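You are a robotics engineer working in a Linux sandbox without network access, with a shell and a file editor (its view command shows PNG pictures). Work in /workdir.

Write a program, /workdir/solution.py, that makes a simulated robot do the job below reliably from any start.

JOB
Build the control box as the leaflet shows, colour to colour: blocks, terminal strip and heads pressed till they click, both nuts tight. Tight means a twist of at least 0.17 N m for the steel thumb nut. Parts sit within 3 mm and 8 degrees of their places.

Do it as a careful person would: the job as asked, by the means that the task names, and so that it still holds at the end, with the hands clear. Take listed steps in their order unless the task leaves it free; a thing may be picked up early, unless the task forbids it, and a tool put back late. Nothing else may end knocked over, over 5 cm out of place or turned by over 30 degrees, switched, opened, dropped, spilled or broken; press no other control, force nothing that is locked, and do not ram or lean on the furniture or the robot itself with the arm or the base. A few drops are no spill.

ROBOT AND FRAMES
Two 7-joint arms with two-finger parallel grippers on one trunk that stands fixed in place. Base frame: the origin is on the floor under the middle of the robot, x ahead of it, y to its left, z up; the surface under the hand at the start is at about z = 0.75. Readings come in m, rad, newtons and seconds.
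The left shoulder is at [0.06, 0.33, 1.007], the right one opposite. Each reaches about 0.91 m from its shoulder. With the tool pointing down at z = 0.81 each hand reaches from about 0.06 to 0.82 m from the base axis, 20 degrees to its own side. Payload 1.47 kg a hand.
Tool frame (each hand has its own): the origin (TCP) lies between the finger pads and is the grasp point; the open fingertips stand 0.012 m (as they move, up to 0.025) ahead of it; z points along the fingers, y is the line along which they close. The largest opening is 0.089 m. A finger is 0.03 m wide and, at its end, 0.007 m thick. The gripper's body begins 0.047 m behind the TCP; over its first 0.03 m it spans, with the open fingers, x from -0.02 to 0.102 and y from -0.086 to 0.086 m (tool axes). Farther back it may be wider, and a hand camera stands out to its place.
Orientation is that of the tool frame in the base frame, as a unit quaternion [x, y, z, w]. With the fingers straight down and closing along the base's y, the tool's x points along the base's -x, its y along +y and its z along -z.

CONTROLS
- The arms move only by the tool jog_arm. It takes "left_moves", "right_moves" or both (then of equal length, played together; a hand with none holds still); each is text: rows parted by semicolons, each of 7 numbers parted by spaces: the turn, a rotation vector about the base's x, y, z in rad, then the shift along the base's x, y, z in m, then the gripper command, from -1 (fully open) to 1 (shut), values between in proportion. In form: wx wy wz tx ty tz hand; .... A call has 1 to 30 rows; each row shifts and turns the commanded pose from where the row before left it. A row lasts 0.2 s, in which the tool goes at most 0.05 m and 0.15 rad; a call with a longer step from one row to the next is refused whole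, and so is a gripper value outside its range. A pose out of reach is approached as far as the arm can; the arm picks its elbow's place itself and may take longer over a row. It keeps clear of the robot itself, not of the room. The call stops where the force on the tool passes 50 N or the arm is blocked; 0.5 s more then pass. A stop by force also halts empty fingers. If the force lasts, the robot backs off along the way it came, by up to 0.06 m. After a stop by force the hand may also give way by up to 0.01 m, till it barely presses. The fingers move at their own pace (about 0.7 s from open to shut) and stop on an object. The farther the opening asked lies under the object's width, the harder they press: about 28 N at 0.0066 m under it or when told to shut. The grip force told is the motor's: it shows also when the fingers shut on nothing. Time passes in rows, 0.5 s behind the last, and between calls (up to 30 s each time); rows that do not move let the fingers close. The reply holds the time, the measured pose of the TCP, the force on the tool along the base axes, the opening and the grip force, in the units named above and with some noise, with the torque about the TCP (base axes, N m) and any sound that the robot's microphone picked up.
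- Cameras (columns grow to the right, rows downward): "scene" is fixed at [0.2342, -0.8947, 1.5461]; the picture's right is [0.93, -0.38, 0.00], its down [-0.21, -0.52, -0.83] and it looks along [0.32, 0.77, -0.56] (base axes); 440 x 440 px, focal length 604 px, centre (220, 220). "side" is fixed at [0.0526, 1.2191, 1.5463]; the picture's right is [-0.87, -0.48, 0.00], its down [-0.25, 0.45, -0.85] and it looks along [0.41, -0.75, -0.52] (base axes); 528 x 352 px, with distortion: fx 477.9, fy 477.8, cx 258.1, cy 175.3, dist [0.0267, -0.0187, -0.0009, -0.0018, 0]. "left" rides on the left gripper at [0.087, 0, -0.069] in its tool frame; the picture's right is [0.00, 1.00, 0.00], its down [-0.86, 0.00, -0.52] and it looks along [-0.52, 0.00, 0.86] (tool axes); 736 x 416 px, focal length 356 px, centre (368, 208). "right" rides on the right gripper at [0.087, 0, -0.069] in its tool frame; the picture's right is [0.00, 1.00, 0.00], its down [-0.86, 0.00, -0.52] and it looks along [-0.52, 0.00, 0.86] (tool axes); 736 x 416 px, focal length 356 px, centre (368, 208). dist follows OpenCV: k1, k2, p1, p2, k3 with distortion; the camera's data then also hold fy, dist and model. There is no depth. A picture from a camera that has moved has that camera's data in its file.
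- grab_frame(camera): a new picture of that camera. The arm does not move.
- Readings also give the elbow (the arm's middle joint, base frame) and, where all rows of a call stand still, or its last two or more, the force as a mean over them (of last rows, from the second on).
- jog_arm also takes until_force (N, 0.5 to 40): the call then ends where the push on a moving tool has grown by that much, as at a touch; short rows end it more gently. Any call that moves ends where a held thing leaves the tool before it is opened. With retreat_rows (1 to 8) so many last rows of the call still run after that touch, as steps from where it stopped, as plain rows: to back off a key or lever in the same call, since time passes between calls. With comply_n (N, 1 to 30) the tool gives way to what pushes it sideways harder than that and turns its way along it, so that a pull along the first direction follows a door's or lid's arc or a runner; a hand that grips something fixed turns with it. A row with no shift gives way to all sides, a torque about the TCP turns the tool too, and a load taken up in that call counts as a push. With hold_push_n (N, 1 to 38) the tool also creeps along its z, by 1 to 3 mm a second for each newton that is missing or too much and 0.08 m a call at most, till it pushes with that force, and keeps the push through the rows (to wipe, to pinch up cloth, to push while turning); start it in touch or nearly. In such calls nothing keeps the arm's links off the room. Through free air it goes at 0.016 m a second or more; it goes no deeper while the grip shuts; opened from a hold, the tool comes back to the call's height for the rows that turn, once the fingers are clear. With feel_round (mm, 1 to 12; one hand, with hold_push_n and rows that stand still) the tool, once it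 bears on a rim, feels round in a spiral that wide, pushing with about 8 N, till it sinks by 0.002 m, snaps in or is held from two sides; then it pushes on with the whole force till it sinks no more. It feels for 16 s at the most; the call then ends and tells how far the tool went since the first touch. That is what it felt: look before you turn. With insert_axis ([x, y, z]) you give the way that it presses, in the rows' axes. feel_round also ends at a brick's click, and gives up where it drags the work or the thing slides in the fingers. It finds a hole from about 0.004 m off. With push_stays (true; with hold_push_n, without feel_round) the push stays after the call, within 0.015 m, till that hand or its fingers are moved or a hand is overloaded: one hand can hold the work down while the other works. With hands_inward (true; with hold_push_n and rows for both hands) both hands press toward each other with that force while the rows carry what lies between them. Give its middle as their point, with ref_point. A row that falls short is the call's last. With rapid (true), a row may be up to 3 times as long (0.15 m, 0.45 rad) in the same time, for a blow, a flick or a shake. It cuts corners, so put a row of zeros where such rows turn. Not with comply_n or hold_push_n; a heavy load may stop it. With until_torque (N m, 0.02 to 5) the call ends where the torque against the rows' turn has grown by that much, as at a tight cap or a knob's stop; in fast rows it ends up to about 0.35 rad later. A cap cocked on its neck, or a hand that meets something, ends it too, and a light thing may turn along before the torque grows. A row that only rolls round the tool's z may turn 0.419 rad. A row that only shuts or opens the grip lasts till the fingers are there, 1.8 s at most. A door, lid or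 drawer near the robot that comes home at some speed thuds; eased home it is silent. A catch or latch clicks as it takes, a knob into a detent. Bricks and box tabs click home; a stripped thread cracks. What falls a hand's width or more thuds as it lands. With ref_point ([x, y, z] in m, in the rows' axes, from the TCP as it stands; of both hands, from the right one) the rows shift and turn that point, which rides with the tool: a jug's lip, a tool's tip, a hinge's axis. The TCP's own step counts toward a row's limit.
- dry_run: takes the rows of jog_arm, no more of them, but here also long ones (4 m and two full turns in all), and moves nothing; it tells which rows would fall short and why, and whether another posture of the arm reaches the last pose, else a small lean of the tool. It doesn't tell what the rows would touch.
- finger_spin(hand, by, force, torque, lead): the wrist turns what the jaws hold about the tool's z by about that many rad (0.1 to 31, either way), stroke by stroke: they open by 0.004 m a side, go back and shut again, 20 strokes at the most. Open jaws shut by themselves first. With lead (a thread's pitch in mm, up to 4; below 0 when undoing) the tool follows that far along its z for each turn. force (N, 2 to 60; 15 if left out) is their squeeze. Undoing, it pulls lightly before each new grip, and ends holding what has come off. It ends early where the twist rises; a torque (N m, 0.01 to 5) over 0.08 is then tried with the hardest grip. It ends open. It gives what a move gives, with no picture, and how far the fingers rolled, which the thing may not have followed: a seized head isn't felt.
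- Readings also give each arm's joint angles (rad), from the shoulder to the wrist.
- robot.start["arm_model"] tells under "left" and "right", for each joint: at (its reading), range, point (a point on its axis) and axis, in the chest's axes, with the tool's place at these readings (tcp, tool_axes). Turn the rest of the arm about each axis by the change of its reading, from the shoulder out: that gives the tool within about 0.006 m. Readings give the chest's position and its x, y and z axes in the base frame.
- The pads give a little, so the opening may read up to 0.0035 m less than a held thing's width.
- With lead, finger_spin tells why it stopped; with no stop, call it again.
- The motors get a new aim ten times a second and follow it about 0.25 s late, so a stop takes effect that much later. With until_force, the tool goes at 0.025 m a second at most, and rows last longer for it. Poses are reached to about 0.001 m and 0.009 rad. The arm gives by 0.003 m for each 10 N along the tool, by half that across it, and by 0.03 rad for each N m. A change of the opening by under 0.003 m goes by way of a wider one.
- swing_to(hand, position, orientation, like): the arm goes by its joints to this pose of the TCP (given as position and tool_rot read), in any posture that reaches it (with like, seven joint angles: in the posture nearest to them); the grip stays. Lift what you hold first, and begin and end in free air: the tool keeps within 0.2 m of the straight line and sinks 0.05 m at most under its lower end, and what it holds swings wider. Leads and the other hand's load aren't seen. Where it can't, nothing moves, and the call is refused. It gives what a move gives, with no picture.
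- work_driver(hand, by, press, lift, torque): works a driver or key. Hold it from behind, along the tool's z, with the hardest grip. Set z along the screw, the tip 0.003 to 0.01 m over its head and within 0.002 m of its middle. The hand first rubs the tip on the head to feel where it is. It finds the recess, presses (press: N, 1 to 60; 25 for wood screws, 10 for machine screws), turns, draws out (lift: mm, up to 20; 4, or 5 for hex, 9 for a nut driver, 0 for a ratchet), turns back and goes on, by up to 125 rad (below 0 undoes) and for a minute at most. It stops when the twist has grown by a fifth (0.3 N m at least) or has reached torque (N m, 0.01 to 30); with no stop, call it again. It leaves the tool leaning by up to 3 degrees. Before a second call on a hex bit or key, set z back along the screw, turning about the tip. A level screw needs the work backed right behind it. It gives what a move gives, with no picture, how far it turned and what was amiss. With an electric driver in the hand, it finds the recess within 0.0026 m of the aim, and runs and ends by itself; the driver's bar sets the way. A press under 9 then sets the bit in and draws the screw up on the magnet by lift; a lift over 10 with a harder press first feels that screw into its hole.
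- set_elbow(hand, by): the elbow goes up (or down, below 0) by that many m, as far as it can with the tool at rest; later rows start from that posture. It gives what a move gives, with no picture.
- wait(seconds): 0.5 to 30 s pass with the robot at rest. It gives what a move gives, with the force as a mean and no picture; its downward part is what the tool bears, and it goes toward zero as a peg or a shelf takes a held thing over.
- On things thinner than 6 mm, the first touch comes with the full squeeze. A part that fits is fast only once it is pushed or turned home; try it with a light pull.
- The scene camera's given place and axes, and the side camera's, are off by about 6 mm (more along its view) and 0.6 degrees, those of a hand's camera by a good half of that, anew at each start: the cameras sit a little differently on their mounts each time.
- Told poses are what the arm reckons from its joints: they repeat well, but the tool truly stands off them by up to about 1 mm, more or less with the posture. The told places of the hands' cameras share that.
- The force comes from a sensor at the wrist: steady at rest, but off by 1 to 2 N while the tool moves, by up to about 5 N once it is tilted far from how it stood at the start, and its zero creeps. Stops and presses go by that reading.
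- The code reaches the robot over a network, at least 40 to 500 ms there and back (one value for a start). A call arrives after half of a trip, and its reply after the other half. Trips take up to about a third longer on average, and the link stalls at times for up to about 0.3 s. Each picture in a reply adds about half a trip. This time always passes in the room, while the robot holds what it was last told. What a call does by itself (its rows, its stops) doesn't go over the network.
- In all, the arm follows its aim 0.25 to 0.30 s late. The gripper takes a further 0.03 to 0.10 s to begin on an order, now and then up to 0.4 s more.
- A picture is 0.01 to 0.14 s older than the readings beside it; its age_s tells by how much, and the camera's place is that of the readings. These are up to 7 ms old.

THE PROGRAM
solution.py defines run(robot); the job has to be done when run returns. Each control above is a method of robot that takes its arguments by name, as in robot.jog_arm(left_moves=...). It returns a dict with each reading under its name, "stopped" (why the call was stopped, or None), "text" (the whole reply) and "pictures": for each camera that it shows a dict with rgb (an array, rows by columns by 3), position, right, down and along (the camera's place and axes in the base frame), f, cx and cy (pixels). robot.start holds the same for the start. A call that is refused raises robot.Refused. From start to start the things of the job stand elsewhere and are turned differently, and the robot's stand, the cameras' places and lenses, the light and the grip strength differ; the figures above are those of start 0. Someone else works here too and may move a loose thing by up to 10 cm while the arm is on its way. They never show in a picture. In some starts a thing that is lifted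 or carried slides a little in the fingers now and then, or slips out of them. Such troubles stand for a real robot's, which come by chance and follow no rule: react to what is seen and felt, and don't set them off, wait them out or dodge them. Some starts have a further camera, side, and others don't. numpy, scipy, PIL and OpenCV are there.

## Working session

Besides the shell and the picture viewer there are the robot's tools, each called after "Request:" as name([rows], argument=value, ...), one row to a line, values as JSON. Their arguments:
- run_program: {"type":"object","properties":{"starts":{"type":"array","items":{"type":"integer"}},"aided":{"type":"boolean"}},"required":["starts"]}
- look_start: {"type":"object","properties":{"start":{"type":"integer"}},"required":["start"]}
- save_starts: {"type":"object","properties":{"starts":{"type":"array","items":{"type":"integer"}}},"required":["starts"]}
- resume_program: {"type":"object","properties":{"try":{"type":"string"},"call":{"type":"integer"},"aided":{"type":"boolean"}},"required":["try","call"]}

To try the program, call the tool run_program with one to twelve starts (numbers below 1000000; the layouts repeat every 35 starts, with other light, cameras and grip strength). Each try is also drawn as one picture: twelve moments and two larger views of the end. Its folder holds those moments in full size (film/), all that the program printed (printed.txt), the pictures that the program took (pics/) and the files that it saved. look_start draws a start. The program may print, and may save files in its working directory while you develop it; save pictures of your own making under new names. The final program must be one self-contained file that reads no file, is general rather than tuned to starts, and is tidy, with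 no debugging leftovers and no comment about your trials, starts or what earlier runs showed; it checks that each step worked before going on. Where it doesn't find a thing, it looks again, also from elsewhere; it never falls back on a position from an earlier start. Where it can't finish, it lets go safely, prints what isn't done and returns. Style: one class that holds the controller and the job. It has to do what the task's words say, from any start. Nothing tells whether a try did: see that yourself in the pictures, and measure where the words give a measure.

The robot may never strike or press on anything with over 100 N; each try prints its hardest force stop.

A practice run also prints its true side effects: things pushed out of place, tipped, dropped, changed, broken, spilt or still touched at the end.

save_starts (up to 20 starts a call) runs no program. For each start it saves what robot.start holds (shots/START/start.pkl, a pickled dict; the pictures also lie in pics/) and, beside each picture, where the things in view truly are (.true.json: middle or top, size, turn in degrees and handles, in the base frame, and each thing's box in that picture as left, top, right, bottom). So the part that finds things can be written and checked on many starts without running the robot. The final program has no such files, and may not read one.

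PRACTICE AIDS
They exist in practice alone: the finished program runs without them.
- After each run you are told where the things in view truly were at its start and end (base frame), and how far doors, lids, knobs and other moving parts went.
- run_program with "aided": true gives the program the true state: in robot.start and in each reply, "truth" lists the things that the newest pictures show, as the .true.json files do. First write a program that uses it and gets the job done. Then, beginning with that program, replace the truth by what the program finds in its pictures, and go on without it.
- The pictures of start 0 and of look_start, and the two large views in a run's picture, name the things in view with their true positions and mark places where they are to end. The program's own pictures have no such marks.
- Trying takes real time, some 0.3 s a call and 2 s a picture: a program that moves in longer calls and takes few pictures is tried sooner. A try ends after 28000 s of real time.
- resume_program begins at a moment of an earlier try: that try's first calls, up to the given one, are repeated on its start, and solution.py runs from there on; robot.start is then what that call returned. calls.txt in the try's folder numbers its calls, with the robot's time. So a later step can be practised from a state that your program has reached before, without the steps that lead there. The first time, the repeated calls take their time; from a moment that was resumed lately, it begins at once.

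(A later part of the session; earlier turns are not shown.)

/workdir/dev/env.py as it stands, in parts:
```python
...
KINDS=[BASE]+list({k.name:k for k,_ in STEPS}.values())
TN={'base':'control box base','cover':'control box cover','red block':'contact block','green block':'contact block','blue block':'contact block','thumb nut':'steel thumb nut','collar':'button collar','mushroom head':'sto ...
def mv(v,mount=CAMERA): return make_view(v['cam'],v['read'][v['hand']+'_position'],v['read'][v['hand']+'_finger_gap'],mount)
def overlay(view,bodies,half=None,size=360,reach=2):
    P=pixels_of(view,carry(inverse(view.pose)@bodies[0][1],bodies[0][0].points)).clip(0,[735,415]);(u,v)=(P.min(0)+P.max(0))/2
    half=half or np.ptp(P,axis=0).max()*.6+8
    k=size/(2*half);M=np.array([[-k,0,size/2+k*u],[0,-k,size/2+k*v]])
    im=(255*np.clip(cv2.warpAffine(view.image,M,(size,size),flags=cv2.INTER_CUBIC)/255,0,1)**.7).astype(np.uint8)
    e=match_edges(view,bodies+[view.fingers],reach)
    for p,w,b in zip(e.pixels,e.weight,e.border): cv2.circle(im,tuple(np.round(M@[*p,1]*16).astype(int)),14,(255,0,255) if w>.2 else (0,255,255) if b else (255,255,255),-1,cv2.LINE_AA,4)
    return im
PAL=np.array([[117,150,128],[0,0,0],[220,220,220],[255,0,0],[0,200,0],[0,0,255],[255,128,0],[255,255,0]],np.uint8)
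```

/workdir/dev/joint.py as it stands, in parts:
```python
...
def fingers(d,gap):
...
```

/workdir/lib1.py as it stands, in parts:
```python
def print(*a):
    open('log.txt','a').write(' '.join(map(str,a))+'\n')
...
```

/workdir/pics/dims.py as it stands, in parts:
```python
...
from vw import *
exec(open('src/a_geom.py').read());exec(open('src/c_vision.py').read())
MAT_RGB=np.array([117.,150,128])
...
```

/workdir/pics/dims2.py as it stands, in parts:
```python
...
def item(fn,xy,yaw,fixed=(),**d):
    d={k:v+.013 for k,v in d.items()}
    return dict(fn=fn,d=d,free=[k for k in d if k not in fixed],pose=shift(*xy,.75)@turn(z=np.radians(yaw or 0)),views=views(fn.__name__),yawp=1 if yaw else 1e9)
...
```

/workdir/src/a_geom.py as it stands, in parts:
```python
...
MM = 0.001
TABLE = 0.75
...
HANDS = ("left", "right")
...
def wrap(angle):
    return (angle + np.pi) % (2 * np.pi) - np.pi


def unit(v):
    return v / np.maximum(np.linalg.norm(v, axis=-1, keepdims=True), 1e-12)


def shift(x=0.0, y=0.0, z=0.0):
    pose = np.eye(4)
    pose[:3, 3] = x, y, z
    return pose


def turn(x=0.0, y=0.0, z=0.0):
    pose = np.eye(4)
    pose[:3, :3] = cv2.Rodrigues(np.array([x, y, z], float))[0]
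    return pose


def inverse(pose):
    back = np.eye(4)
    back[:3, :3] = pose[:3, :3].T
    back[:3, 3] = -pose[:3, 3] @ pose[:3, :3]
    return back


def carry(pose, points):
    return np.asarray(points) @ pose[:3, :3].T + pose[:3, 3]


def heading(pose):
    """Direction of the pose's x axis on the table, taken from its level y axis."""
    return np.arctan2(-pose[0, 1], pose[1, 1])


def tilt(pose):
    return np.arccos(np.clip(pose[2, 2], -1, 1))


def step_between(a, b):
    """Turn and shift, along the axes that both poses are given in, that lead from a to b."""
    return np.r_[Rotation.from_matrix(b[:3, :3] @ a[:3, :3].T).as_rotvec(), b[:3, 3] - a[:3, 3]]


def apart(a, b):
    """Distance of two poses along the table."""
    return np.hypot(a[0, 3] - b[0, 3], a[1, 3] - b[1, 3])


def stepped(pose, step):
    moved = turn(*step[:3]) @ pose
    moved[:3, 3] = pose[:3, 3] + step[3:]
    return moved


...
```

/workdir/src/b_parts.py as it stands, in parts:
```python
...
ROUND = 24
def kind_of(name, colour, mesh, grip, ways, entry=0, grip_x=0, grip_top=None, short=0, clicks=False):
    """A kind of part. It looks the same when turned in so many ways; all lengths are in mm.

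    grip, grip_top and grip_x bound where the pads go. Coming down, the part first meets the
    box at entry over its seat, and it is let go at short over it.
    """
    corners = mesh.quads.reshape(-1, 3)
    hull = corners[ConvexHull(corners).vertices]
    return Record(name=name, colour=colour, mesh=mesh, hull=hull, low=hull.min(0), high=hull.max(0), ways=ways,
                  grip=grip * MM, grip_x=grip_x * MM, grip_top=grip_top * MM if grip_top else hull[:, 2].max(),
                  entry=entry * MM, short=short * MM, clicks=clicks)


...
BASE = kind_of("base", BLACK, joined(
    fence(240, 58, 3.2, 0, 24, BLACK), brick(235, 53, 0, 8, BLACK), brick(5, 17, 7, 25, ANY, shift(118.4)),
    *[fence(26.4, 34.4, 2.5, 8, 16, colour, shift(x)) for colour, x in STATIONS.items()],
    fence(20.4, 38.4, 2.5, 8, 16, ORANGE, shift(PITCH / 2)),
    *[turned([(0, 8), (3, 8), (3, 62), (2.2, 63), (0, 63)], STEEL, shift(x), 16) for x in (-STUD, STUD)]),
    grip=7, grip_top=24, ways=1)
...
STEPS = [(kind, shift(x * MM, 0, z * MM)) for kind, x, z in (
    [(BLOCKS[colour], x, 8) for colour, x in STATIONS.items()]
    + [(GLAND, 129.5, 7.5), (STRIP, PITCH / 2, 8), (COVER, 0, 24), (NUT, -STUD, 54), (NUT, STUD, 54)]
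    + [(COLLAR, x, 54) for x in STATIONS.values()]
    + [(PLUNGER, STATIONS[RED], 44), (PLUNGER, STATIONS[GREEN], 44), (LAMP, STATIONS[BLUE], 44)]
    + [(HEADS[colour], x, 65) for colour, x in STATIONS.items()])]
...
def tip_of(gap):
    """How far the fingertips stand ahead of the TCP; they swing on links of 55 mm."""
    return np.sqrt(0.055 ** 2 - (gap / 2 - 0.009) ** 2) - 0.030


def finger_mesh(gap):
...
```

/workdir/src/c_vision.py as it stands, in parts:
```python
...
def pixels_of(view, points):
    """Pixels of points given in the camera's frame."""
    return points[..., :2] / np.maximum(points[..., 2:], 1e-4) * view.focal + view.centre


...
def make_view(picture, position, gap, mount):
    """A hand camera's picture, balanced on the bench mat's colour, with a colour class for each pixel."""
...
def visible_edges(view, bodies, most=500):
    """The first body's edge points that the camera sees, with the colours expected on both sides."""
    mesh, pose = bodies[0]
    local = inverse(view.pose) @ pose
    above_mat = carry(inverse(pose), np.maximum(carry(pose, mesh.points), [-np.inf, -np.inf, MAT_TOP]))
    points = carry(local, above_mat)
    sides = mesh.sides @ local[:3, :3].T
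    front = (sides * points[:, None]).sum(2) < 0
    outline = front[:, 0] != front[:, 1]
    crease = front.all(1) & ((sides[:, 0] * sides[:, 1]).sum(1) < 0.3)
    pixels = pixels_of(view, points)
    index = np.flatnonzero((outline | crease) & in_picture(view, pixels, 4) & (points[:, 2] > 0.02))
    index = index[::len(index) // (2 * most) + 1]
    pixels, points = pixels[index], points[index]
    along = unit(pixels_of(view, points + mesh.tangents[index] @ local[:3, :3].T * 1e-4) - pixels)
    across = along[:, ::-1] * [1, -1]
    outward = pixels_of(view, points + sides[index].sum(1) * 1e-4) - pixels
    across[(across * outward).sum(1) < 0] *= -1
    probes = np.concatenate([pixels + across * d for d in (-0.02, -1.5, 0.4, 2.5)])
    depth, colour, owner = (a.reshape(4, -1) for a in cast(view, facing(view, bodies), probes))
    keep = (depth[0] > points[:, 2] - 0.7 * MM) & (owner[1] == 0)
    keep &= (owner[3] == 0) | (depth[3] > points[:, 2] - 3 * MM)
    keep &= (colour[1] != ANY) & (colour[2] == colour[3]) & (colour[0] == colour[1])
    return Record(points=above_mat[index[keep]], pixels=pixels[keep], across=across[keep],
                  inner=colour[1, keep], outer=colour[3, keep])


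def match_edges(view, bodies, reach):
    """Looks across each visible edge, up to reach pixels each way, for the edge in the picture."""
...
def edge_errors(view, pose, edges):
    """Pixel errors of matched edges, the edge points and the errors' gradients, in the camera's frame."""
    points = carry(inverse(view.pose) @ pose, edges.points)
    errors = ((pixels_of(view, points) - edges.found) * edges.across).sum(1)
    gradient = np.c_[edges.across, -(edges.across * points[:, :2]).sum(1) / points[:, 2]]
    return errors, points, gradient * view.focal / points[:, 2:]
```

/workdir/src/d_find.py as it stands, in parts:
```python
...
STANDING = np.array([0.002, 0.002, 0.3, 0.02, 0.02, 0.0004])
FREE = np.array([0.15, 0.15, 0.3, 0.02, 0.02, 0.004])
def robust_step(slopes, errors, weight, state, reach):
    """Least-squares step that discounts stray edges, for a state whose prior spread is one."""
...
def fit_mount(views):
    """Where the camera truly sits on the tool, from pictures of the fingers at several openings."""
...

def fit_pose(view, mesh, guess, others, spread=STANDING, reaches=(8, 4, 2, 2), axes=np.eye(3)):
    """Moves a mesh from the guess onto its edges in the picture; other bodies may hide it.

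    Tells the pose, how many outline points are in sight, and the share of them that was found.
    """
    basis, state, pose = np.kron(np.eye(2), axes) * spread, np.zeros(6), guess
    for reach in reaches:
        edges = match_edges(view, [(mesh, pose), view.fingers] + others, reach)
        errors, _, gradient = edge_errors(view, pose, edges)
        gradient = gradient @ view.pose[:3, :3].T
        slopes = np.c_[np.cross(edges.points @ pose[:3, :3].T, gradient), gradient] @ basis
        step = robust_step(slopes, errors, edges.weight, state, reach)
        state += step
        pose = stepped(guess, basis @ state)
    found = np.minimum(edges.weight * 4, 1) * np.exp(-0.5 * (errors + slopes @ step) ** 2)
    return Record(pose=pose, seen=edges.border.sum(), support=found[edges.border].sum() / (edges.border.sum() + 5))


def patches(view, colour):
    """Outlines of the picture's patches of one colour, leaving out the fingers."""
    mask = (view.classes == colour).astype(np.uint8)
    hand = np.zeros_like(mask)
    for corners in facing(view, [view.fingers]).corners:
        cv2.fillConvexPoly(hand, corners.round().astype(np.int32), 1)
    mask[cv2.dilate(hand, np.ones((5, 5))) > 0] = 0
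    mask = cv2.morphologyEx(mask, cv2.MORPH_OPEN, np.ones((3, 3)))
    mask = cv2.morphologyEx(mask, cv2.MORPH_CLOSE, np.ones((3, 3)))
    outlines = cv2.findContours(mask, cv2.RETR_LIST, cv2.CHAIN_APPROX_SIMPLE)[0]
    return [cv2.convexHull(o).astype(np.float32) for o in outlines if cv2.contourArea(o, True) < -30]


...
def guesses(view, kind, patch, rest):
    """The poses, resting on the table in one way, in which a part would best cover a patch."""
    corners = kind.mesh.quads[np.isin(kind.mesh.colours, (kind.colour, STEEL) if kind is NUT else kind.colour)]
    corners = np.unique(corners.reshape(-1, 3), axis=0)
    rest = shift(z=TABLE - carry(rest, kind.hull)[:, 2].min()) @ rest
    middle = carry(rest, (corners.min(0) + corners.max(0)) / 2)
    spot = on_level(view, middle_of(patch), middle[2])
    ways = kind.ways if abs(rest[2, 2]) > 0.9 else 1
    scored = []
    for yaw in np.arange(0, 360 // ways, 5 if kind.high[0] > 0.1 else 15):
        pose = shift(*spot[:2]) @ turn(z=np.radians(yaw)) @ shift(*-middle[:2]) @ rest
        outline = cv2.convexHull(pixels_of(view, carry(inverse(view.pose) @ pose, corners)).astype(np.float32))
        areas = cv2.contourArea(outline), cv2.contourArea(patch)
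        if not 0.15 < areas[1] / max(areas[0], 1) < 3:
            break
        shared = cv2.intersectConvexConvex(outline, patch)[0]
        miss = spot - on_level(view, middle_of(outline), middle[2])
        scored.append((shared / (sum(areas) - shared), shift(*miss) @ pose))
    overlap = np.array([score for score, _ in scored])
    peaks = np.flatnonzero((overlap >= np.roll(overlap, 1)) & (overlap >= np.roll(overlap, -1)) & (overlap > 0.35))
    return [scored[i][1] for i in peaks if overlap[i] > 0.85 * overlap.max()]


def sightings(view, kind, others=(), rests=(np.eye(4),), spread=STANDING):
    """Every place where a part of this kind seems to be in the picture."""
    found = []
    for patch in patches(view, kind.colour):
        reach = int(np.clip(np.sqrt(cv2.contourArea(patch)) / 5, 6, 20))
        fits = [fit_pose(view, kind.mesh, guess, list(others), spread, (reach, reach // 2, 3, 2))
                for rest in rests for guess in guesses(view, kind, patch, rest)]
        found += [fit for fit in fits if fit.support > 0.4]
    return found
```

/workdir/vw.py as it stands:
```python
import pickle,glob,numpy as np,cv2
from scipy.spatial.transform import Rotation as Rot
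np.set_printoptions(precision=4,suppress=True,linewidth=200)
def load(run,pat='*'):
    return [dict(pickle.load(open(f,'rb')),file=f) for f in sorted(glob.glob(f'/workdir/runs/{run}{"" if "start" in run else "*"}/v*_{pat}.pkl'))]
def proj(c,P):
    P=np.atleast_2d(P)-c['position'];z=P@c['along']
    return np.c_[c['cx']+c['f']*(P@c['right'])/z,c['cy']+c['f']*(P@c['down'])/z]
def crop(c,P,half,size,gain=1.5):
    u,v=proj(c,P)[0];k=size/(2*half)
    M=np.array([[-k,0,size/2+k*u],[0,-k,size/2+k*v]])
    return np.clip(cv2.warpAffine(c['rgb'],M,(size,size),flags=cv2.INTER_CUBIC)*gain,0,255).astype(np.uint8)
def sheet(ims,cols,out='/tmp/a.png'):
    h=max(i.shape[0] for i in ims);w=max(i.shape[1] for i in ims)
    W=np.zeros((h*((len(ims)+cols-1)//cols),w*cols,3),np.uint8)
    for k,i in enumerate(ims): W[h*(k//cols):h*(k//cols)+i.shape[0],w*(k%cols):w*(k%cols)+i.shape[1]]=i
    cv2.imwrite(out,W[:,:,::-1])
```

```bash
cd /workdir && cat > dev/t2.py <<'EOF'
exec(open('/workdir/dev/env.py').read())
ims=[]
for run,k,xy in (('011_start23',PLUNGER,(.421,-.248)),('011_start23',PLUNGER,(.574,-.278)),('011_start0',NUT,(.589,-.043))):
    V=load(run,'survey');views=[mv(v) for v in V]
    for h in HANDS:
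        vs=[a for a,v in zip(views,V) if v['hand']==h];m=fit_mount(vs)
        for a in vs: a.pose=a.tool@m
    n=0
    for a in views:
        p=shift(*xy,.75)
        if len(visible_edges(a,[(k.mesh,p),a.fingers]).points)>30 and n<4:
            n+=1;f=fit_pose(a,k.mesh,p,[],reaches=(2,2));print(f.support,(f.pose-p)[:3,3]*1000)
            ims.append(overlay(a,[(k.mesh,p)],size=180));b=Record(**vars(a));b.image=PAL[a.classes].astype(np.float32);ims.append(overlay(b,[(k.mesh,p)],size=180))
sheet(ims,8)
print({t['name']:t.get('size') for v in load('010') if v['truth'] for t in v['truth']})
EOF
export OMP_NUM_THREADS=1 OPENBLAS_NUM_THREADS=1; python dev/t2.py
```

```text
0.6979406592534282 [ 0.6532  0.6734 -0.0033]
0.5879241761646163 [ 2.3765  0.0263 -0.0009]
0.8025100440060633 [-0.183   0.897  -0.0002]
0.7237137955002665 [-0.376  -0.323   0.0029]
0.7399944591497876 [0.7786 0.7178 0.0019]
0.6019626548626902 [ 0.5555  0.0516 -0.0086]
0.8713543988867396 [0.4847 0.057  0.0045]
0.8306464928916866 [ 0.4122 -0.2933 -0.0089]
0.7461234817425001 [-0.1284  0.5872 -0.0242]
0.7967293545685749 [ 0.1006  0.8971 -0.007 ]
0.8236645659855373 [ 0.1559  0.1062 -0.0028]
0.7897275862660488 [ 0.7053  0.073  -0.0132]
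{'control box base': [0.24, 0.058, 0.063], 'cable gland': [0.033, 0.022, 0.016], 'control box cover': [0.24, 0.058, 0.05], 'button collar': [0.04, 0.04, 0.01], 'plunger': [0.014, 0.014, 0.04], 'pilot lamp': [0.014, 0.014, 0.04], 'contact block': [0.02, 0.028, 0.036], 'terminal strip': [0.014, 0.032, 0.032], 'steel thumb nut': [0.024, 0.024, 0.015], 'stop mushroom': [0.04, 0.04, 0.034], 'start button head': [0.032, 0.032, 0.025], 'lamp lens': [0.032, 0.032, 0.033], 'leaflet': [0.42, 0.193, 0.265], 'stapler arm': None}
```

View /tmp/a.png

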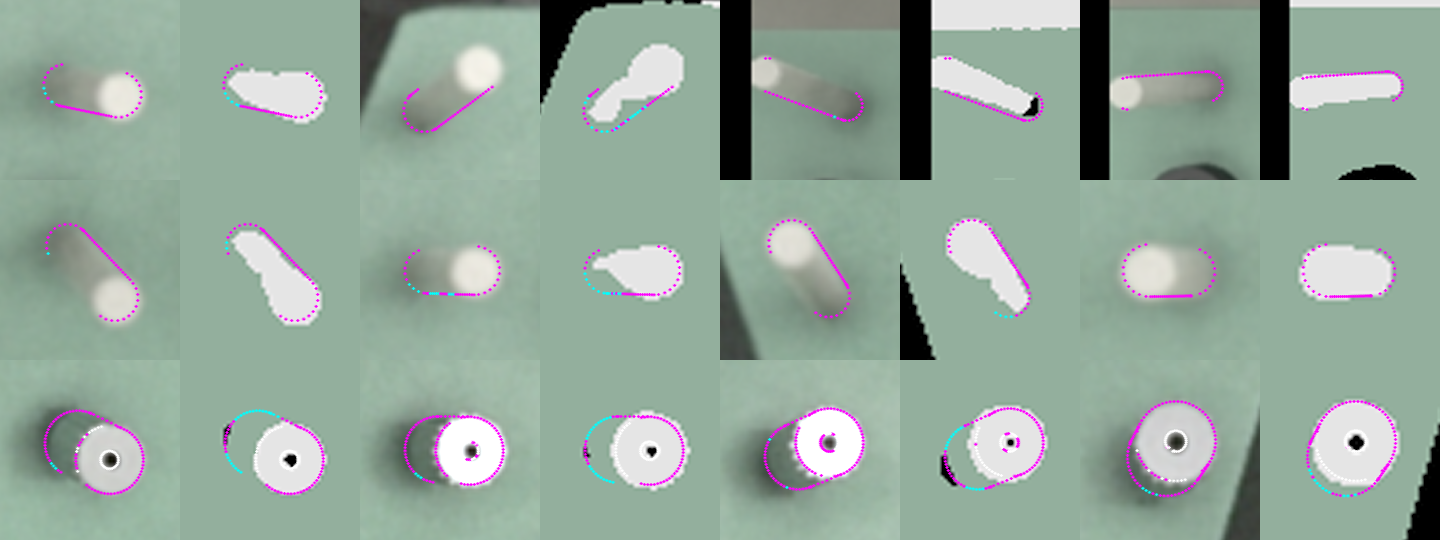

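```bash
cd /workdir && cat > /tmp/t3.py <<'EOF'
exec(open('/workdir/dev/env.py').read())
V=load('011_start23','survey');view=mv(V[1]);bodies=[(PLUNGER.mesh,shift(.574,-.278,.75))]
import inspect,textwrap
src=textwrap.dedent('\n'.join(inspect.getsource(visible_edges).split('\n')[2:-3]));most=500
exec(src)
v=abs(mesh.tangents[index,2])>.9
print(len(mesh.points),len(index),v.sum(),keep[v].sum())
for i in np.flatnonzero(~keep)[::6]: print(mesh.points[index[i]]*1000,depth[:,i]-points[i,2],colour[:,i],owner[:,i])
EOF
python /tmp/t3.py
```

```text
672 72 48 24
[-6.8807 -0.9059  0.    ] [-0.0009 -0.011      inf     inf] [2 2 9 9] [ 0  0 -1 -1]
[-7.      0.      8.9375] [-0.0009 -0.0126     inf     inf] [2 2 9 9] [ 0  0 -1 -1]
[-7.      0.     18.6875] [-0.0008 -0.0121     inf     inf] [2 2 9 9] [ 0  0 -1 -1]
[-7.      0.     28.4375] [-0.0008 -0.0108     inf     inf] [2 2 9 9] [ 0  0 -1 -1]
[-7.      0.     38.1875] [-0.0008 -0.0018     inf     inf] [2 2 9 9] [ 0  0 -1 -1]
```

```bash
cd /workdir && sed -i 's/for d in (-0.02, -1.5, 0.4, 2.5)/for d in (-0.001, -1.5, 0.4, 2.5)/' src/c_vision.py && python - <<'EOF'
s=open('/workdir/src/b_parts.py').read()
s=s.replace('''    return Record(name=name, colour=colour, mesh=mesh, hull=hull, low=hull.min(0), high=hull.max(0), ways=ways,
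                  grip=grip * MM,''','''    cloud = mesh.points[np.unique((mesh.points / (3 * MM)).round(), axis=0, return_index=True)[1]]
    return Record(name=name, colour=colour, mesh=mesh, hull=hull, cloud=cloud, high=hull.max(0), ways=ways,
                  grip=grip * MM,''')
s+='''

def hand_boxes(gap):
    """Boxes round one half of the hand (y > 0), each as its lowest and highest corner."""
    half, tip = gap / 2 / MM, tip_of(gap) / MM
    return MM * np.array([[(-15, half, tip - 40), (15, half + 7, tip)],
                          [(-8, half, tip - 40), (8, half + 14, tip - 10)],
                          [(-17, half, -47), (17, half + 28, tip - 36)],
                          [(-20, -20, -80), (20, half + 45, tip - 50)],
                          [(-22, -50, -80), (104, 50, -47)],
                          [(-46, -55, -125), (118, 55, -60)],
                          [(-50, -50, -290), (50, 50, -80)]])
'''
open('/workdir/src/b_parts.py','w').write(s)
s=open('/workdir/src/d_find.py').read()
s+='''

def spine(kind, pose):
    """Points along a part such that discs round them, of the radius told, cover it on the table."""
    if kind.high[0] > 0.1:
        return carry(pose, np.outer(np.linspace(-0.1, 0.1, 9), (1, 0, 0)))[:, :2], 0.035
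    corners = carry(pose, kind.hull)[:, :2]
    middle = (corners.min(0) + corners.max(0)) / 2
    return middle[None], np.linalg.norm(corners - middle, axis=1).max()


def overlapping(one, other):
    (a, ra), (b, rb) = spine(one.kind, one.pose), spine(other.kind, other.pose)
    return np.linalg.norm(a[:, None] - b, axis=2).min() < 0.75 * (ra + rb)


def find_kit(views):
    """The parts of the kit that the pictures show, each where most of them agree."""
    wanted = [BASE] + [kind for kind, _ in STEPS]
    candidates = []
    for kind in {kind.name: kind for kind in wanted}.values():
        seen = [sightings(view, kind) for view in views]
        for fit in sum(seen, []):
            agreeing = [max([other.support for other in fits if apart(fit.pose, other.pose) < 0.005
                             and (kind.ways == ROUND or np.cos(kind.ways * (heading(fit.pose) - heading(other.pose))) > 0.9)],
                            default=0) for fits in seen]
            score = sum(max(support - 0.5, 0) for support in sorted(agreeing)[-3:]) + 0.1 * fit.support
            candidates.append(Record(kind=kind, pose=fit.pose, seat=None, score=score))
    things = []
    for thing in sorted(candidates, key=lambda thing: -thing.score):
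        needed = sum(kind is thing.kind for kind in wanted) - sum(other.kind is thing.kind for other in things)
        if needed and thing.score > 0.4 and not any(overlapping(thing, other) for other in things):
            things.append(thing)
    return things
'''
open('/workdir/src/d_find.py','w').write(s)
EOF
cat > src/e_room.py <<'EOF'


# ---------------------------------------------------------------- the bench

CELL = 0.005
CELLS = np.dstack(np.meshgrid(np.arange(0.1, 1.25, CELL), np.arange(-0.9, 0.9, CELL), MAT_TOP, indexing="ij"))
LEAFLET_HALF, LEAFLET_DEPTH, LEAFLET_HEIGHT, LEAFLET_SLOPE = 0.21, 0.195, 0.267, 1.9
CLUTTER_HEIGHT = 0.135


def distance_from(kind, pose):
    """For each cell of the bench, how far it is from a part."""
    points, radius = spine(kind, pose)
    return np.linalg.norm(CELLS[:, :, None, :2] - points, axis=3).min(2) - radius


def mat_cells(views, things):
    """The cells where there is nothing but the mat and parts of the kit."""
    mat = np.any([distance_from(thing.kind, thing.pose) < 0.012 for thing in things], axis=0)
    for view in views:
        pixels = pixels_of(view, carry(inverse(view.pose), CELLS)).astype(np.float32)
        seen = cv2.morphologyEx((view.classes == MAT).astype(np.uint8), cv2.MORPH_OPEN, np.ones((7, 7)))
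        mat |= cv2.remap(seen, pixels, None, cv2.INTER_NEAREST) > 0
    regions = ndimage.label(ndimage.binary_closing(ndimage.binary_opening(mat, np.ones((3, 3))), np.ones((6, 6))))[0]
    return regions == np.argmax(np.bincount(regions.ravel())[1:]) + 1


def find_leaflet(mat):
    """The middle of the leaflet's foot: the mat ends along it, and goes on beside it."""
    span = np.arange(-50, 51) * CELL
    x, y = np.meshgrid(span, span, indexing="ij")
    found = []
    for yaw in np.radians(np.arange(-30, 30.1, 1.5)):
        back, side = x * np.cos(yaw) + y * np.sin(yaw), abs(y * np.cos(yaw) - x * np.sin(yaw))
        inside = (back >= 0) & (back < 0.1) & (side < LEAFLET_HALF)
        around = (abs(back) < 0.03) & (side < LEAFLET_HALF + 0.03) & ~inside
        score = cv2.filter2D(mat.astype(np.float32), -1, around * np.where(back >= 0, 3.0, 1.0) - 3.0 * inside)
        found.append((score.max(), shift(*CELLS.reshape(-1, 3)[score.argmax()]) @ turn(z=yaw)))
    return max(found, key=lambda item: item[0])[1]


def furniture_cloud(mat):
    """Points on the leaflet's stand, and on whatever else stands where the mat ends at the back."""
    back, side, _ = np.moveaxis(carry(inverse(find_leaflet(mat)), CELLS), 2, 0)
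    height = CLUTTER_HEIGHT * (~mat & (np.cumsum(mat, axis=0) > 20))
    height[(back > -0.04) & (abs(side) < LEAFLET_HALF + 0.04)] = 0
    stand = (back > -CELL) & (back < LEAFLET_DEPTH) & (abs(side) < LEAFLET_HALF + CELL)
    height[stand] = np.minimum((back[stand] + CELL) * LEAFLET_SLOPE, LEAFLET_HEIGHT)
    lowest, sparse = ndimage.minimum_filter(height, 3), (np.indices(height.shape) % 3 == 0)
    layers = [CELLS[(height >= z) & (lowest < z - 0.012) & sparse.any(0)] + UP * z for z in np.arange(0.015, 0.27, 0.015)]
    return np.concatenate(layers + [(CELLS + UP * height[..., None])[(height > 0) & sparse.all(0)]])


# ---------------------------------------------------------------- the arms

SHOULDERS = {"left": np.array([0.06, 0.33, 1.007]), "right": np.array([0.06, -0.33, 1.007])}
SIDES = {"left": 1, "right": -1}
ARM, TOOL_LENGTH, WRIST_OFFSET = 0.649, 0.247, 0.076


def tool_at(position, yaw, lean=0.0):
    """A tool pose with the camera toward yaw; leaning brings the camera over the tool."""
    return shift(*position) @ turn(z=yaw) @ turn(y=-lean) @ turn(x=np.pi)


def lean_of(tool):
    return np.pi - tilt(tool)


def bearing(hand, point):
    return np.arctan2(point[1] - SHOULDERS[hand][1], point[0] - SHOULDERS[hand][0])


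def camera_yaw(hand, tool):
    """The camera's side of the tool, counted so that the wrist never winds past its stop."""
    outward = bearing(hand, carry(tool, -UP * TOOL_LENGTH))
    return outward + wrap(heading(tool) + np.pi - outward)


def wrist_of(hand, tool):
    flange = carry(tool, -UP * TOOL_LENGTH)
    inward = SHOULDERS[hand] - flange
    return flange + WRIST_OFFSET * unit(inward - tool[:3, 2] * (inward @ tool[:3, 2]))


def effort(hand, tool):
    """How awkward a tool pose is for the arm; endless where it is out of reach."""
    flange = carry(tool, -UP * TOOL_LENGTH)
    spare = ARM - np.linalg.norm(wrist_of(hand, tool) - SHOULDERS[hand])
    wound = abs(camera_yaw(hand, tool) - bearing(hand, flange))
    if spare < 0.001 or wound > 2.7 or np.linalg.norm((flange - SHOULDERS[hand])[:2]) < 0.19:
        return np.inf
    return 0.05 * wound ** 2 + 1.5 * lean_of(tool) + 0.8 * max(0, 1 - spare / 0.025)


def between(hand, a, b):
    """Tool poses that lead from a to b, one for each row."""
    yaws = camera_yaw(hand, a), camera_yaw(hand, b)
    start = turn(z=-yaws[0]) @ a
    lean = step_between(start, turn(z=-yaws[1]) @ b)[:3]
    way = b[:3, 3] - a[:3, 3]
    rows = int(max(np.hypot(yaws[1] - yaws[0], np.linalg.norm(lean)) / 0.125, np.linalg.norm(way) / 0.035)) + 1
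    poses = []
    for part in np.arange(1, rows + 1) / rows:
        poses.append(turn(z=yaws[0] + part * (yaws[1] - yaws[0])) @ turn(*lean * part) @ start)
        poses[-1][:3, 3] = a[:3, 3] + way * part
    return poses


def clearances(hand, tool, gap, points):
    """How far each point is from the hand and the wrist; below zero it is inside."""
    boxes = hand_boxes(gap)
    local = carry(inverse(tool), points)
    local[:, 1] = abs(local[:, 1])
    outside = np.maximum(boxes[:, None, 0] - local, local - boxes[:, None, 1])
    distance = np.linalg.norm(outside.clip(0), axis=2) + outside.max(2).clip(None, 0)
    return np.minimum(distance.min(0), np.linalg.norm(points - wrist_of(hand, tool), axis=1) - 0.065)


def underside(tool, gap):
    """The height of the lowest point of each of the hand's boxes."""
    boxes, rise = hand_boxes(gap), tool[2, :3] * [1, -np.sign(tool[2, 1]), 1]
    return tool[2, 3] + (boxes * rise).min(1).sum(1)


def grasps_of(thing):
    """Ways to take a part from above or at a lean: the tool's pose and the width between the pads."""
    kind, pose = thing.kind, thing.pose
    upright = tilt(pose) < 0.4
    if kind.ways == ROUND and abs(pose[2, 2]) > 0.9:
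        yaws = np.arange(ROUND) * 2 * np.pi / ROUND
    else:
        axes = [np.cross(UP, pose[:3, 2])] if kind.ways == ROUND else pose[:3, 2 - kind.ways if upright else 0:2].T
        yaws = [np.arctan2(a[1], a[0]) + side * np.pi / 2 for a in axes if abs(a[2]) < 0.5 for side in (-1, 1)]
    corners = carry(pose, kind.hull)
    middle = carry(pose, (kind.grip_x if upright else 0, 0, (kind.grip + kind.grip_top) / 2))
    low, high = pose[2, 3] + np.array([kind.grip, kind.grip_top])
    if not upright:
        low, high = corners[:, 2].min() + 2.5 * MM, corners[:, 2].max()
    pad = MM * np.mgrid[-15:16:2, 0:1, -30:1:2].reshape(3, -1).T
    for yaw in yaws:
        for lean in (0, 0.25, -0.25, 0.45, -0.52, 0.62, 0.78, 0.92, 1.05):
            tool = tool_at((0, 0, 0), yaw, lean)
            width = np.ptp(corners @ tool[:3, 1])
            face = carry(tool, pad + UP * tip_of(width))
            bottom = face[:, 2].min()
            touching = face[face[:, 2] - bottom <= high - low].mean(0)
            yield Record(tool=shift(*(middle - touching)[:2], low - bottom) @ tool, width=width)
EOF
cat > dev/t3.py <<'EOF'
exec(open('/workdir/dev/env.py').read())
ims=[]
for run in sys.argv[1:]:
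    V=load(run,'survey');views=[mv(v) for v in V];t0=time.time()
    for h in HANDS:
        vs=[a for a,v in zip(views,V) if v['hand']==h];m=fit_mount(vs)
        for a in vs: a.pose=a.tool@m
    things=find_kit(views);T=V[0]['truth']+V[8]['truth'];out=[]
    for th in things:
        k,p=th.kind,th.pose;tt=[t for t in T if t['name']==TN.get(k.name,k.name)];e='?'
        if tt:
            t=min(tt,key=lambda t:np.linalg.norm(p[:2,3]-t['centre'][:2]));e='%.0f'%(1000*np.linalg.norm(p[:2,3]-t['centre'][:2]))+('' if k.ways==ROUND else '/%.0f'%np.degrees(wrap((heading(p)-np.radians(t['yaw']))*k.ways)/k.ways))
        out.append('%s %.2f %s'%(k.name.split()[-1],th.score,e))
    mat=mat_cells(views,things);L=find_leaflet(mat);F=furniture_cloud(mat)
    print(run,len(things),round(time.time()-t0),'; '.join(out),L[:2,3],np.degrees(heading(L)),len(F))
    im=np.zeros(mat.shape+(3,),np.uint8);im[mat]=(60,110,70)
    for p in F[np.argsort(F[:,2])]: im[int(round((p[0]-.1)/CELL)),int(round((p[1]+.9)/CELL))]=(255,int((p[2]-.75)*900),0)
    for th in things: im[distance_from(th.kind,th.pose)<0]=PAL[th.kind.colour]
    ims.append(cv2.resize(im[::-1,::-1],None,fx=1.35,fy=1.35,interpolation=cv2.INTER_NEAREST))
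    pickle.dump(([(t.kind.name,t.pose) for t in things],mat),open(f'/workdir/dev/{run}.pkl','wb'))
sheet(ims,3)
EOF
export OMP_NUM_THREADS=1 OPENBLAS_NUM_THREADS=1; python dev/t3.py 011_start{0,1,6,17,23,31}
```

```text
011_start0 18 7 collar 1.46 1; collar 1.41 1; block 1.36 1/-1; collar 1.29 1; head 1.26 ?; block 1.25 1/-0; strip 1.24 0/-1; lamp 1.24 2; block 1.20 1/-0; head 1.20 2; plunger 1.19 0; base 1.15 1/0; plunger 1.08 1; nut 1.00 2; lens 0.99 ?; nut 0.97 0; gland 0.90 0/1; cover 0.53 1/-0 [0.845 0.185] 3.0000000000000004 5487
011_start1 18 7 collar 1.47 2; collar 1.44 2; collar 1.42 1; head 1.30 1; block 1.30 1/0; strip 1.29 0/1; lamp 1.29 2; head 1.28 ?; block 1.21 1/0; block 1.17 1/1; plunger 1.16 1; nut 1.07 3; lens 1.05 ?; plunger 1.02 2; gland 1.00 1/0; nut 0.98 1; base 0.97 1/0; cover 0.91 1/-0 [0.89 0.09] -4.5 3991
011_start6 18 7 collar 1.47 1; collar 1.46 1; collar 1.45 2; head 1.34 ?; block 1.32 1/0; lamp 1.31 1; strip 1.25 1/-1; head 1.25 2; plunger 1.18 1; block 1.17 2/-0; lens 1.05 ?; nut 1.04 1; plunger 0.98 2; base 0.94 0/-0; cover 0.93 1/0; gland 0.88 1/0; block 0.85 2/-0; nut 0.61 2 [ 0.89 -0.02] 3.0000000000000004 4298
011_start17 18 7 collar 1.45 3; collar 1.44 1; collar 1.43 2; block 1.30 2/2; strip 1.25 0/-2; head 1.24 ?; block 1.21 1/-1; block 1.17 2/0; head 1.17 1; lamp 1.08 1; nut 1.04 2; lens 1.04 ?; nut 1.03 2; plunger 1.01 1; plunger 0.97 1; base 0.95 2/-0; cover 0.82 1/1; gland 0.77 1/4 [0.86 0.08] 4.5 4653
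011_start23 18 7 collar 1.41 1; collar 1.40 1; collar 1.40 1; head 1.26 ?; block 1.23 1/1; head 1.23 1; block 1.22 1/-2; block 1.19 1/-1; gland 1.11 1/0; nut 1.11 1; plunger 1.10 1; lens 1.09 ?; strip 1.08 2/-1; nut 0.96 1; cover 0.91 1/0; lamp 0.68 1; plunger 0.62 0; base 0.61 1/0 [ 0.825 -0.155] -1.5000000000000002 4943
011_start31 18 8 collar 1.43 0; collar 1.42 1; block 1.31 0/-0; head 1.26 1; block 1.25 1/1; block 1.24 1/1; head 1.18 ?; strip 1.17 2/-1; plunger 1.11 0; lamp 1.07 1; base 1.05 1/0; plunger 1.05 0; nut 1.02 1; collar 1.01 1; nut 0.94 1; cover 0.91 0/-0; gland 0.89 0/-0; lens 0.87 ? [0.88  0.075] 1.5000000000000002 4063
```

View /tmp/a.png

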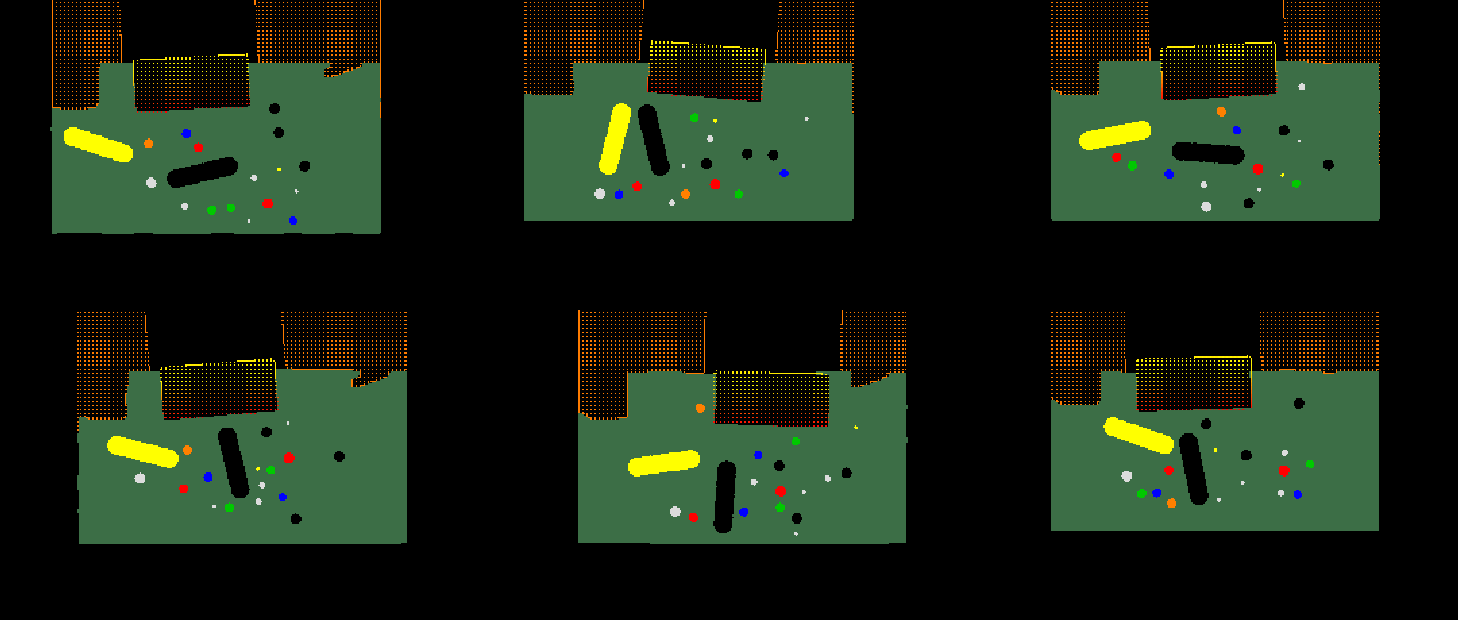

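```bash
cd /workdir && python - <<'EOF'
s=open('src/d_find.py').read()
s=s.replace('''def fit_pose(view, mesh, guess, others, spread=STANDING, reaches=(8, 4, 2, 2), axes=np.eye(3)):
    """Moves a mesh from the guess''','''def pose_slopes(view, pose, edges):
    """Pixel errors of matched edges, and how they change with a turn and a shift of the pose."""
    errors, _, gradient = edge_errors(view, pose, edges)
    gradient = gradient @ view.pose[:3, :3].T
    return errors, np.c_[np.cross(edges.points @ pose[:3, :3].T, gradient), gradient]


def fit_pose(view, kind, guess, others, spread=STANDING, reaches=(12, 6, 3, 2), axes=np.eye(3)):
    """Moves a part from the guess''')
s=s.replace('''    for reach in reaches:
        edges = match_edges(view, [(mesh, pose), view.fingers] + others, reach)
        errors, _, gradient = edge_errors(view, pose, edges)
        gradient = gradient @ view.pose[:3, :3].T
        slopes = np.c_[np.cross(edges.points @ pose[:3, :3].T, gradient), gradient] @ basis
        step = robust_step(slopes, errors''','''    if kind.ways == ROUND:
        basis[:3] -= np.outer(guess[:3, 2], guess[:3, 2] @ basis[:3])
    for reach in reaches:
        edges = match_edges(view, [(kind.mesh, pose), view.fingers] + others, reach)
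        errors, slopes = pose_slopes(view, pose, edges)
        step = robust_step(slopes @ basis, errors''').replace("(errors + slopes @ step) ** 2)\n    return Record(pose=pose,","(errors + slopes @ basis @ step) ** 2)\n    return Record(kind=kind, pose=pose,").replace("fit_pose(view, kind.mesh, guess","fit_pose(view, kind, guess")
s=s.replace('''def patches(''','''def doubt(view, bodies, point):
    """How uncertain a point on the first body would be if that body were measured in this view."""
    edges = visible_edges(view, bodies)
    slopes = pose_slopes(view, bodies[0][1], Record(**vars(edges), found=edges.pixels))[1]
    slopes = slopes[edges.inner != edges.outer] * STANDING
    lever = np.c_[np.cross(np.eye(3), point - bodies[0][1][:3, 3]).T, np.eye(3)][:2] * STANDING
    return np.sqrt(np.trace(lever @ np.linalg.solve(slopes.T @ slopes + np.eye(6), lever.T)))


def patches(''').replace("thing.score > 0.4","thing.score > 0.36").replace("seat=None, score","seat=None, lost=False, score")
open('src/d_find.py','w').write(s)
s=open('src/a_geom.py').read()
s=s.replace('''def step_between(''','''def level(pose, height):
    return shift(pose[0, 3], pose[1, 3], height) @ turn(z=heading(pose))


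def raised(pose, by):
    return shift(z=by) @ pose


def step_between(''')
open('src/a_geom.py','w').write(s)
EOF
cat > src/f_job.py <<'EOF'


# ---------------------------------------------------------------- the job

SURVEYS = [[(x, 0.45) for x in (0.36, 0.49, 0.62, 0.75)] + [(x, 0.15) for x in (0.75, 0.62, 0.49, 0.36)],
           [(x, y) for y in (0.55, 0.3, 0.05) for x in (0.32, 0.45, 0.58, 0.71)]]
SURVEY_GAPS = (0.045, 0.015, 0.089, 0.005, 0.075, 0.01, 0.06, 0.025)
NUDGES = MM * np.array([(0, 0), (0, 0), (1.2, 0), (-1.2, 0), (0, 1.2), (0, -1.2), (2.2, 0), (-2.2, 0)])
RESTS = [np.eye(4), turn(y=np.pi / 2), turn(x=np.pi), turn(x=np.pi / 2), turn(y=-np.pi / 2), turn(x=-np.pi / 2)]
SEEN_WELL = 0.55
RELEASE = 7 * MM
NUT_TORQUE = 0.25


class BoxBuilder:
    """Works with one hand at a time. A step that goes wrong raises RuntimeError and is tried again."""

    def __init__(self, robot):
        self.robot = robot
        self.reading = robot.start
        self.hand = HANDS[0]
        self.openings = dict.fromkeys(HANDS, OPEN)
        self.mounts = dict.fromkeys(HANDS, CAMERA)
        self.things = []
        self.mat = self.furniture = None
        self.anchor = None              # the part by which the box is seen: the base, later the cover
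        self.held = self.grip = None    # the part in the fingers, and its pose in the tool's frame

    # ------------------------------------------------------------ state

    @property
    def tool(self):
        pose = shift(*self.reading[f"{self.hand}_position"])
        pose[:3, :3] = Rotation.from_quat(self.reading[f"{self.hand}_tool_rot"]).as_matrix()
        return pose

    @property
    def gap(self):
        return self.reading[f"{self.hand}_finger_gap"]

    @property
    def box(self):
        return self.anchor.pose @ inverse(self.anchor.seat)

    def standing(self, but=None):
        return [thing for thing in self.things if thing is not but and thing is not self.held and not thing.lost]

    def bodies(self, view, but):
        """What may hide a part in a view."""
        bodies = [(thing.kind.mesh, thing.pose) for thing in self.standing(but) if apart(thing.pose, view.tool) < 0.35]
        return bodies + ([(self.held.kind.mesh, view.tool @ self.grip)] if self.held and self.held is not but else [])

    def set_pose(self, thing, pose):
        thing.pose, thing.lost = pose, False
        if thing is self.anchor:
            box = self.box
            for other in self.things:
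                if other.seat is not None:
                    other.pose = box @ other.seat

    # ------------------------------------------------------------ moving

    def jog(self, poses, **options):
        """Plays one row for each tool pose, and tells why it stopped early, if it did."""
        command = np.clip(1 - 2 * self.openings[self.hand] / OPEN, -1, 1)
        rows = [" ".join(f"{value:.5f}" for value in (*step_between(a, b), command))
                for a, b in zip([self.tool] + poses, poses)]
        gap = self.gap
        for first in range(0, len(rows), 30):
            self.reading = self.robot.jog_arm(**{f"{self.hand}_moves": ";".join(rows[first:first + 30])}, **options)
            if self.held and self.gap < min(gap - 0.003, 0.009):
                self.held.pose, self.held.lost = level(self.tool @ self.grip, TABLE), True
                name, self.held = self.held.kind.name, None
                raise RuntimeError(f"the {name} slipped out of the fingers")
            if self.reading["stopped"]:
                break
        return self.reading["stopped"]

    def follow(self, poses):
        stopped = self.jog(poses + poses[-1:])
        if stopped:
            raise RuntimeError(stopped)

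    def move(self, goal):
        self.follow(between(self.hand, self.tool, goal))

    def lower(self, goal, force, step=2 * MM):
        """Goes straight to the goal, or till it meets that force; tells whether it did meet it."""
        way = step_between(self.tool, goal)
        rows = int(min(np.linalg.norm(way[3:]) / step, 28)) + 1
        return bool(self.jog([stepped(self.tool, way * (row + 1) / rows) for row in range(rows)], until_force=force))

    def set_fingers(self, opening):
        self.openings[self.hand] = opening
        self.jog([self.tool] * 2)

    def let_go(self):
        self.set_pose(self.held, self.tool @ self.grip)
        self.held = None
        self.set_fingers(min(self.gap + RELEASE, OPEN))

    def overhead(self, tool):
        """The tool pose, raised till the hand and its load pass over everything near."""
        gap = max(self.gap, self.openings[self.hand])
        lowest, span = underside(tool, gap).min(), 0.09
        if self.held:
            lowest = min(lowest, carry(tool @ self.grip, self.held.kind.hull)[:, 2].min())
            span = max(span, self.held.kind.high[0] + 0.05)
        points = np.concatenate([carry(thing.pose, thing.kind.cloud) for thing in self.standing()])
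        near = np.linalg.norm(points[:, :2] - tool[:2, 3], axis=1) < span + 0.03
        return raised(tool, max(0, points[near, 2].max(initial=TABLE + 0.04) + 0.015 - lowest))

    def room_for(self, tool):
        """How far the hand and its load stay from the furniture at a tool pose."""
        points = self.furniture[np.linalg.norm(self.furniture - tool[:3, 3], axis=1) < 0.35]
        room = clearances(self.hand, tool, max(self.gap, self.openings[self.hand]), points).min(initial=1)
        if self.held:
            outside = abs(carry(inverse(tool @ self.grip), points)) - self.held.kind.high
            room = min(room, outside.max(1).min(initial=1))
        return room

    def travel(self, goal):
        """Goes up, across and round the furniture to a pose over the goal."""
        def drawn_in(tool, by):
            outward = (tool[:3, 3] - SHOULDERS[self.hand]) * [1, 1, 0]
            return shift(*-unit(outward) * np.clip(np.linalg.norm(outward) - 0.42, 0, by)) @ tool

        ends = self.overhead(self.tool), self.overhead(goal)
        enough = min(0.03, *map(self.room_for, ends)) - 3 * MM
        routes = []
        for by in (0, 0.06, 0.12, 0.2, 0.3):
            corners = [self.tool, drawn_in(self.tool, by), drawn_in(goal, by), goal]
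            route = [ends[0]] + [self.overhead(pose) for a, b in zip(corners, corners[1:]) for pose in between(self.hand, a, b)]
            unreachable = sum(reach_left(self.hand, pose) < 0 for pose in route)
            routes.append((min(enough, *map(self.room_for, route)) - 0.01 * unreachable, route))
            if routes[-1][0] >= enough:
                break
        route = max(routes, key=lambda item: item[0])[1]
        self.follow([pose for a, b in zip([self.tool] + route, route) for pose in between(self.hand, a, b)])

    def swing(self, outward, distance=0.45):
        """Takes the plain elbow-up posture, high over the bench."""
        position = SHOULDERS[self.hand] + [distance * np.cos(outward), distance * np.sin(outward), 0.07]
        goal = tool_at(position, outward)
        if self.furniture is None:
            self.move(raised(self.tool, max(0, position[2] - self.tool[2, 3])))
        else:
            self.travel(goal)
        self.reading = self.robot.swing_to(
            hand=self.hand, position=position.tolist(), orientation=Rotation.from_matrix(goal[:3, :3]).as_quat().tolist(),
            like=[float(-SIDES[self.hand] * outward), 0, 0, 1.8, 0, 1.4, 0])

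    def park(self):
        self.swing(0.9 * SIDES[self.hand])

    def use(self, hand):
        if hand != self.hand:
            self.park()
            self.hand = hand
        elif abs(self.reading[f"{hand}_joint angles"][2]) > 1.1:
            self.swing(bearing(hand, self.tool[:3, 3]), 0.52)

    # ------------------------------------------------------------ looking

    def look(self):
        self.reading = self.robot.wait(seconds=0.5)
        picture = self.robot.grab_frame(camera=self.hand)["pictures"][self.hand]
        return make_view(picture, self.tool[:3, 3], self.gap, self.mounts[self.hand])

    def survey(self, places):
        """Pictures straight down on the whole bench; they also tell how the cameras sit."""
        views = []
        for self.hand in HANDS:
            own = []
            for index, (x, y) in enumerate(places):
                self.openings[self.hand] = SURVEY_GAPS[index % len(SURVEY_GAPS)]
                self.move(tool_at((x, y * SIDES[self.hand], TABLE + 0.33), 0, 0.54))
                own.append(self.look())
            self.mounts[self.hand] = fit_mount(own)
            for view in own:
                view.pose = view.tool @ self.mounts[self.hand]
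            self.park()
            views += own
        return views

    def take_stock(self):
        for self.hand in HANDS:
            self.park()
        views = []
        for places in SURVEYS:
            views += self.survey(places)
            self.things = find_kit(views)
            if len(self.things) == len(STEPS) + 1:
                break
        self.anchor = next((thing for thing in self.things if thing.kind is BASE), None)
        if not self.anchor:
            raise RuntimeError("the base is nowhere to be seen")
        self.anchor.seat = np.eye(4)
        self.mat = mat_cells(views, self.things)
        self.furniture = furniture_cloud(self.mat)

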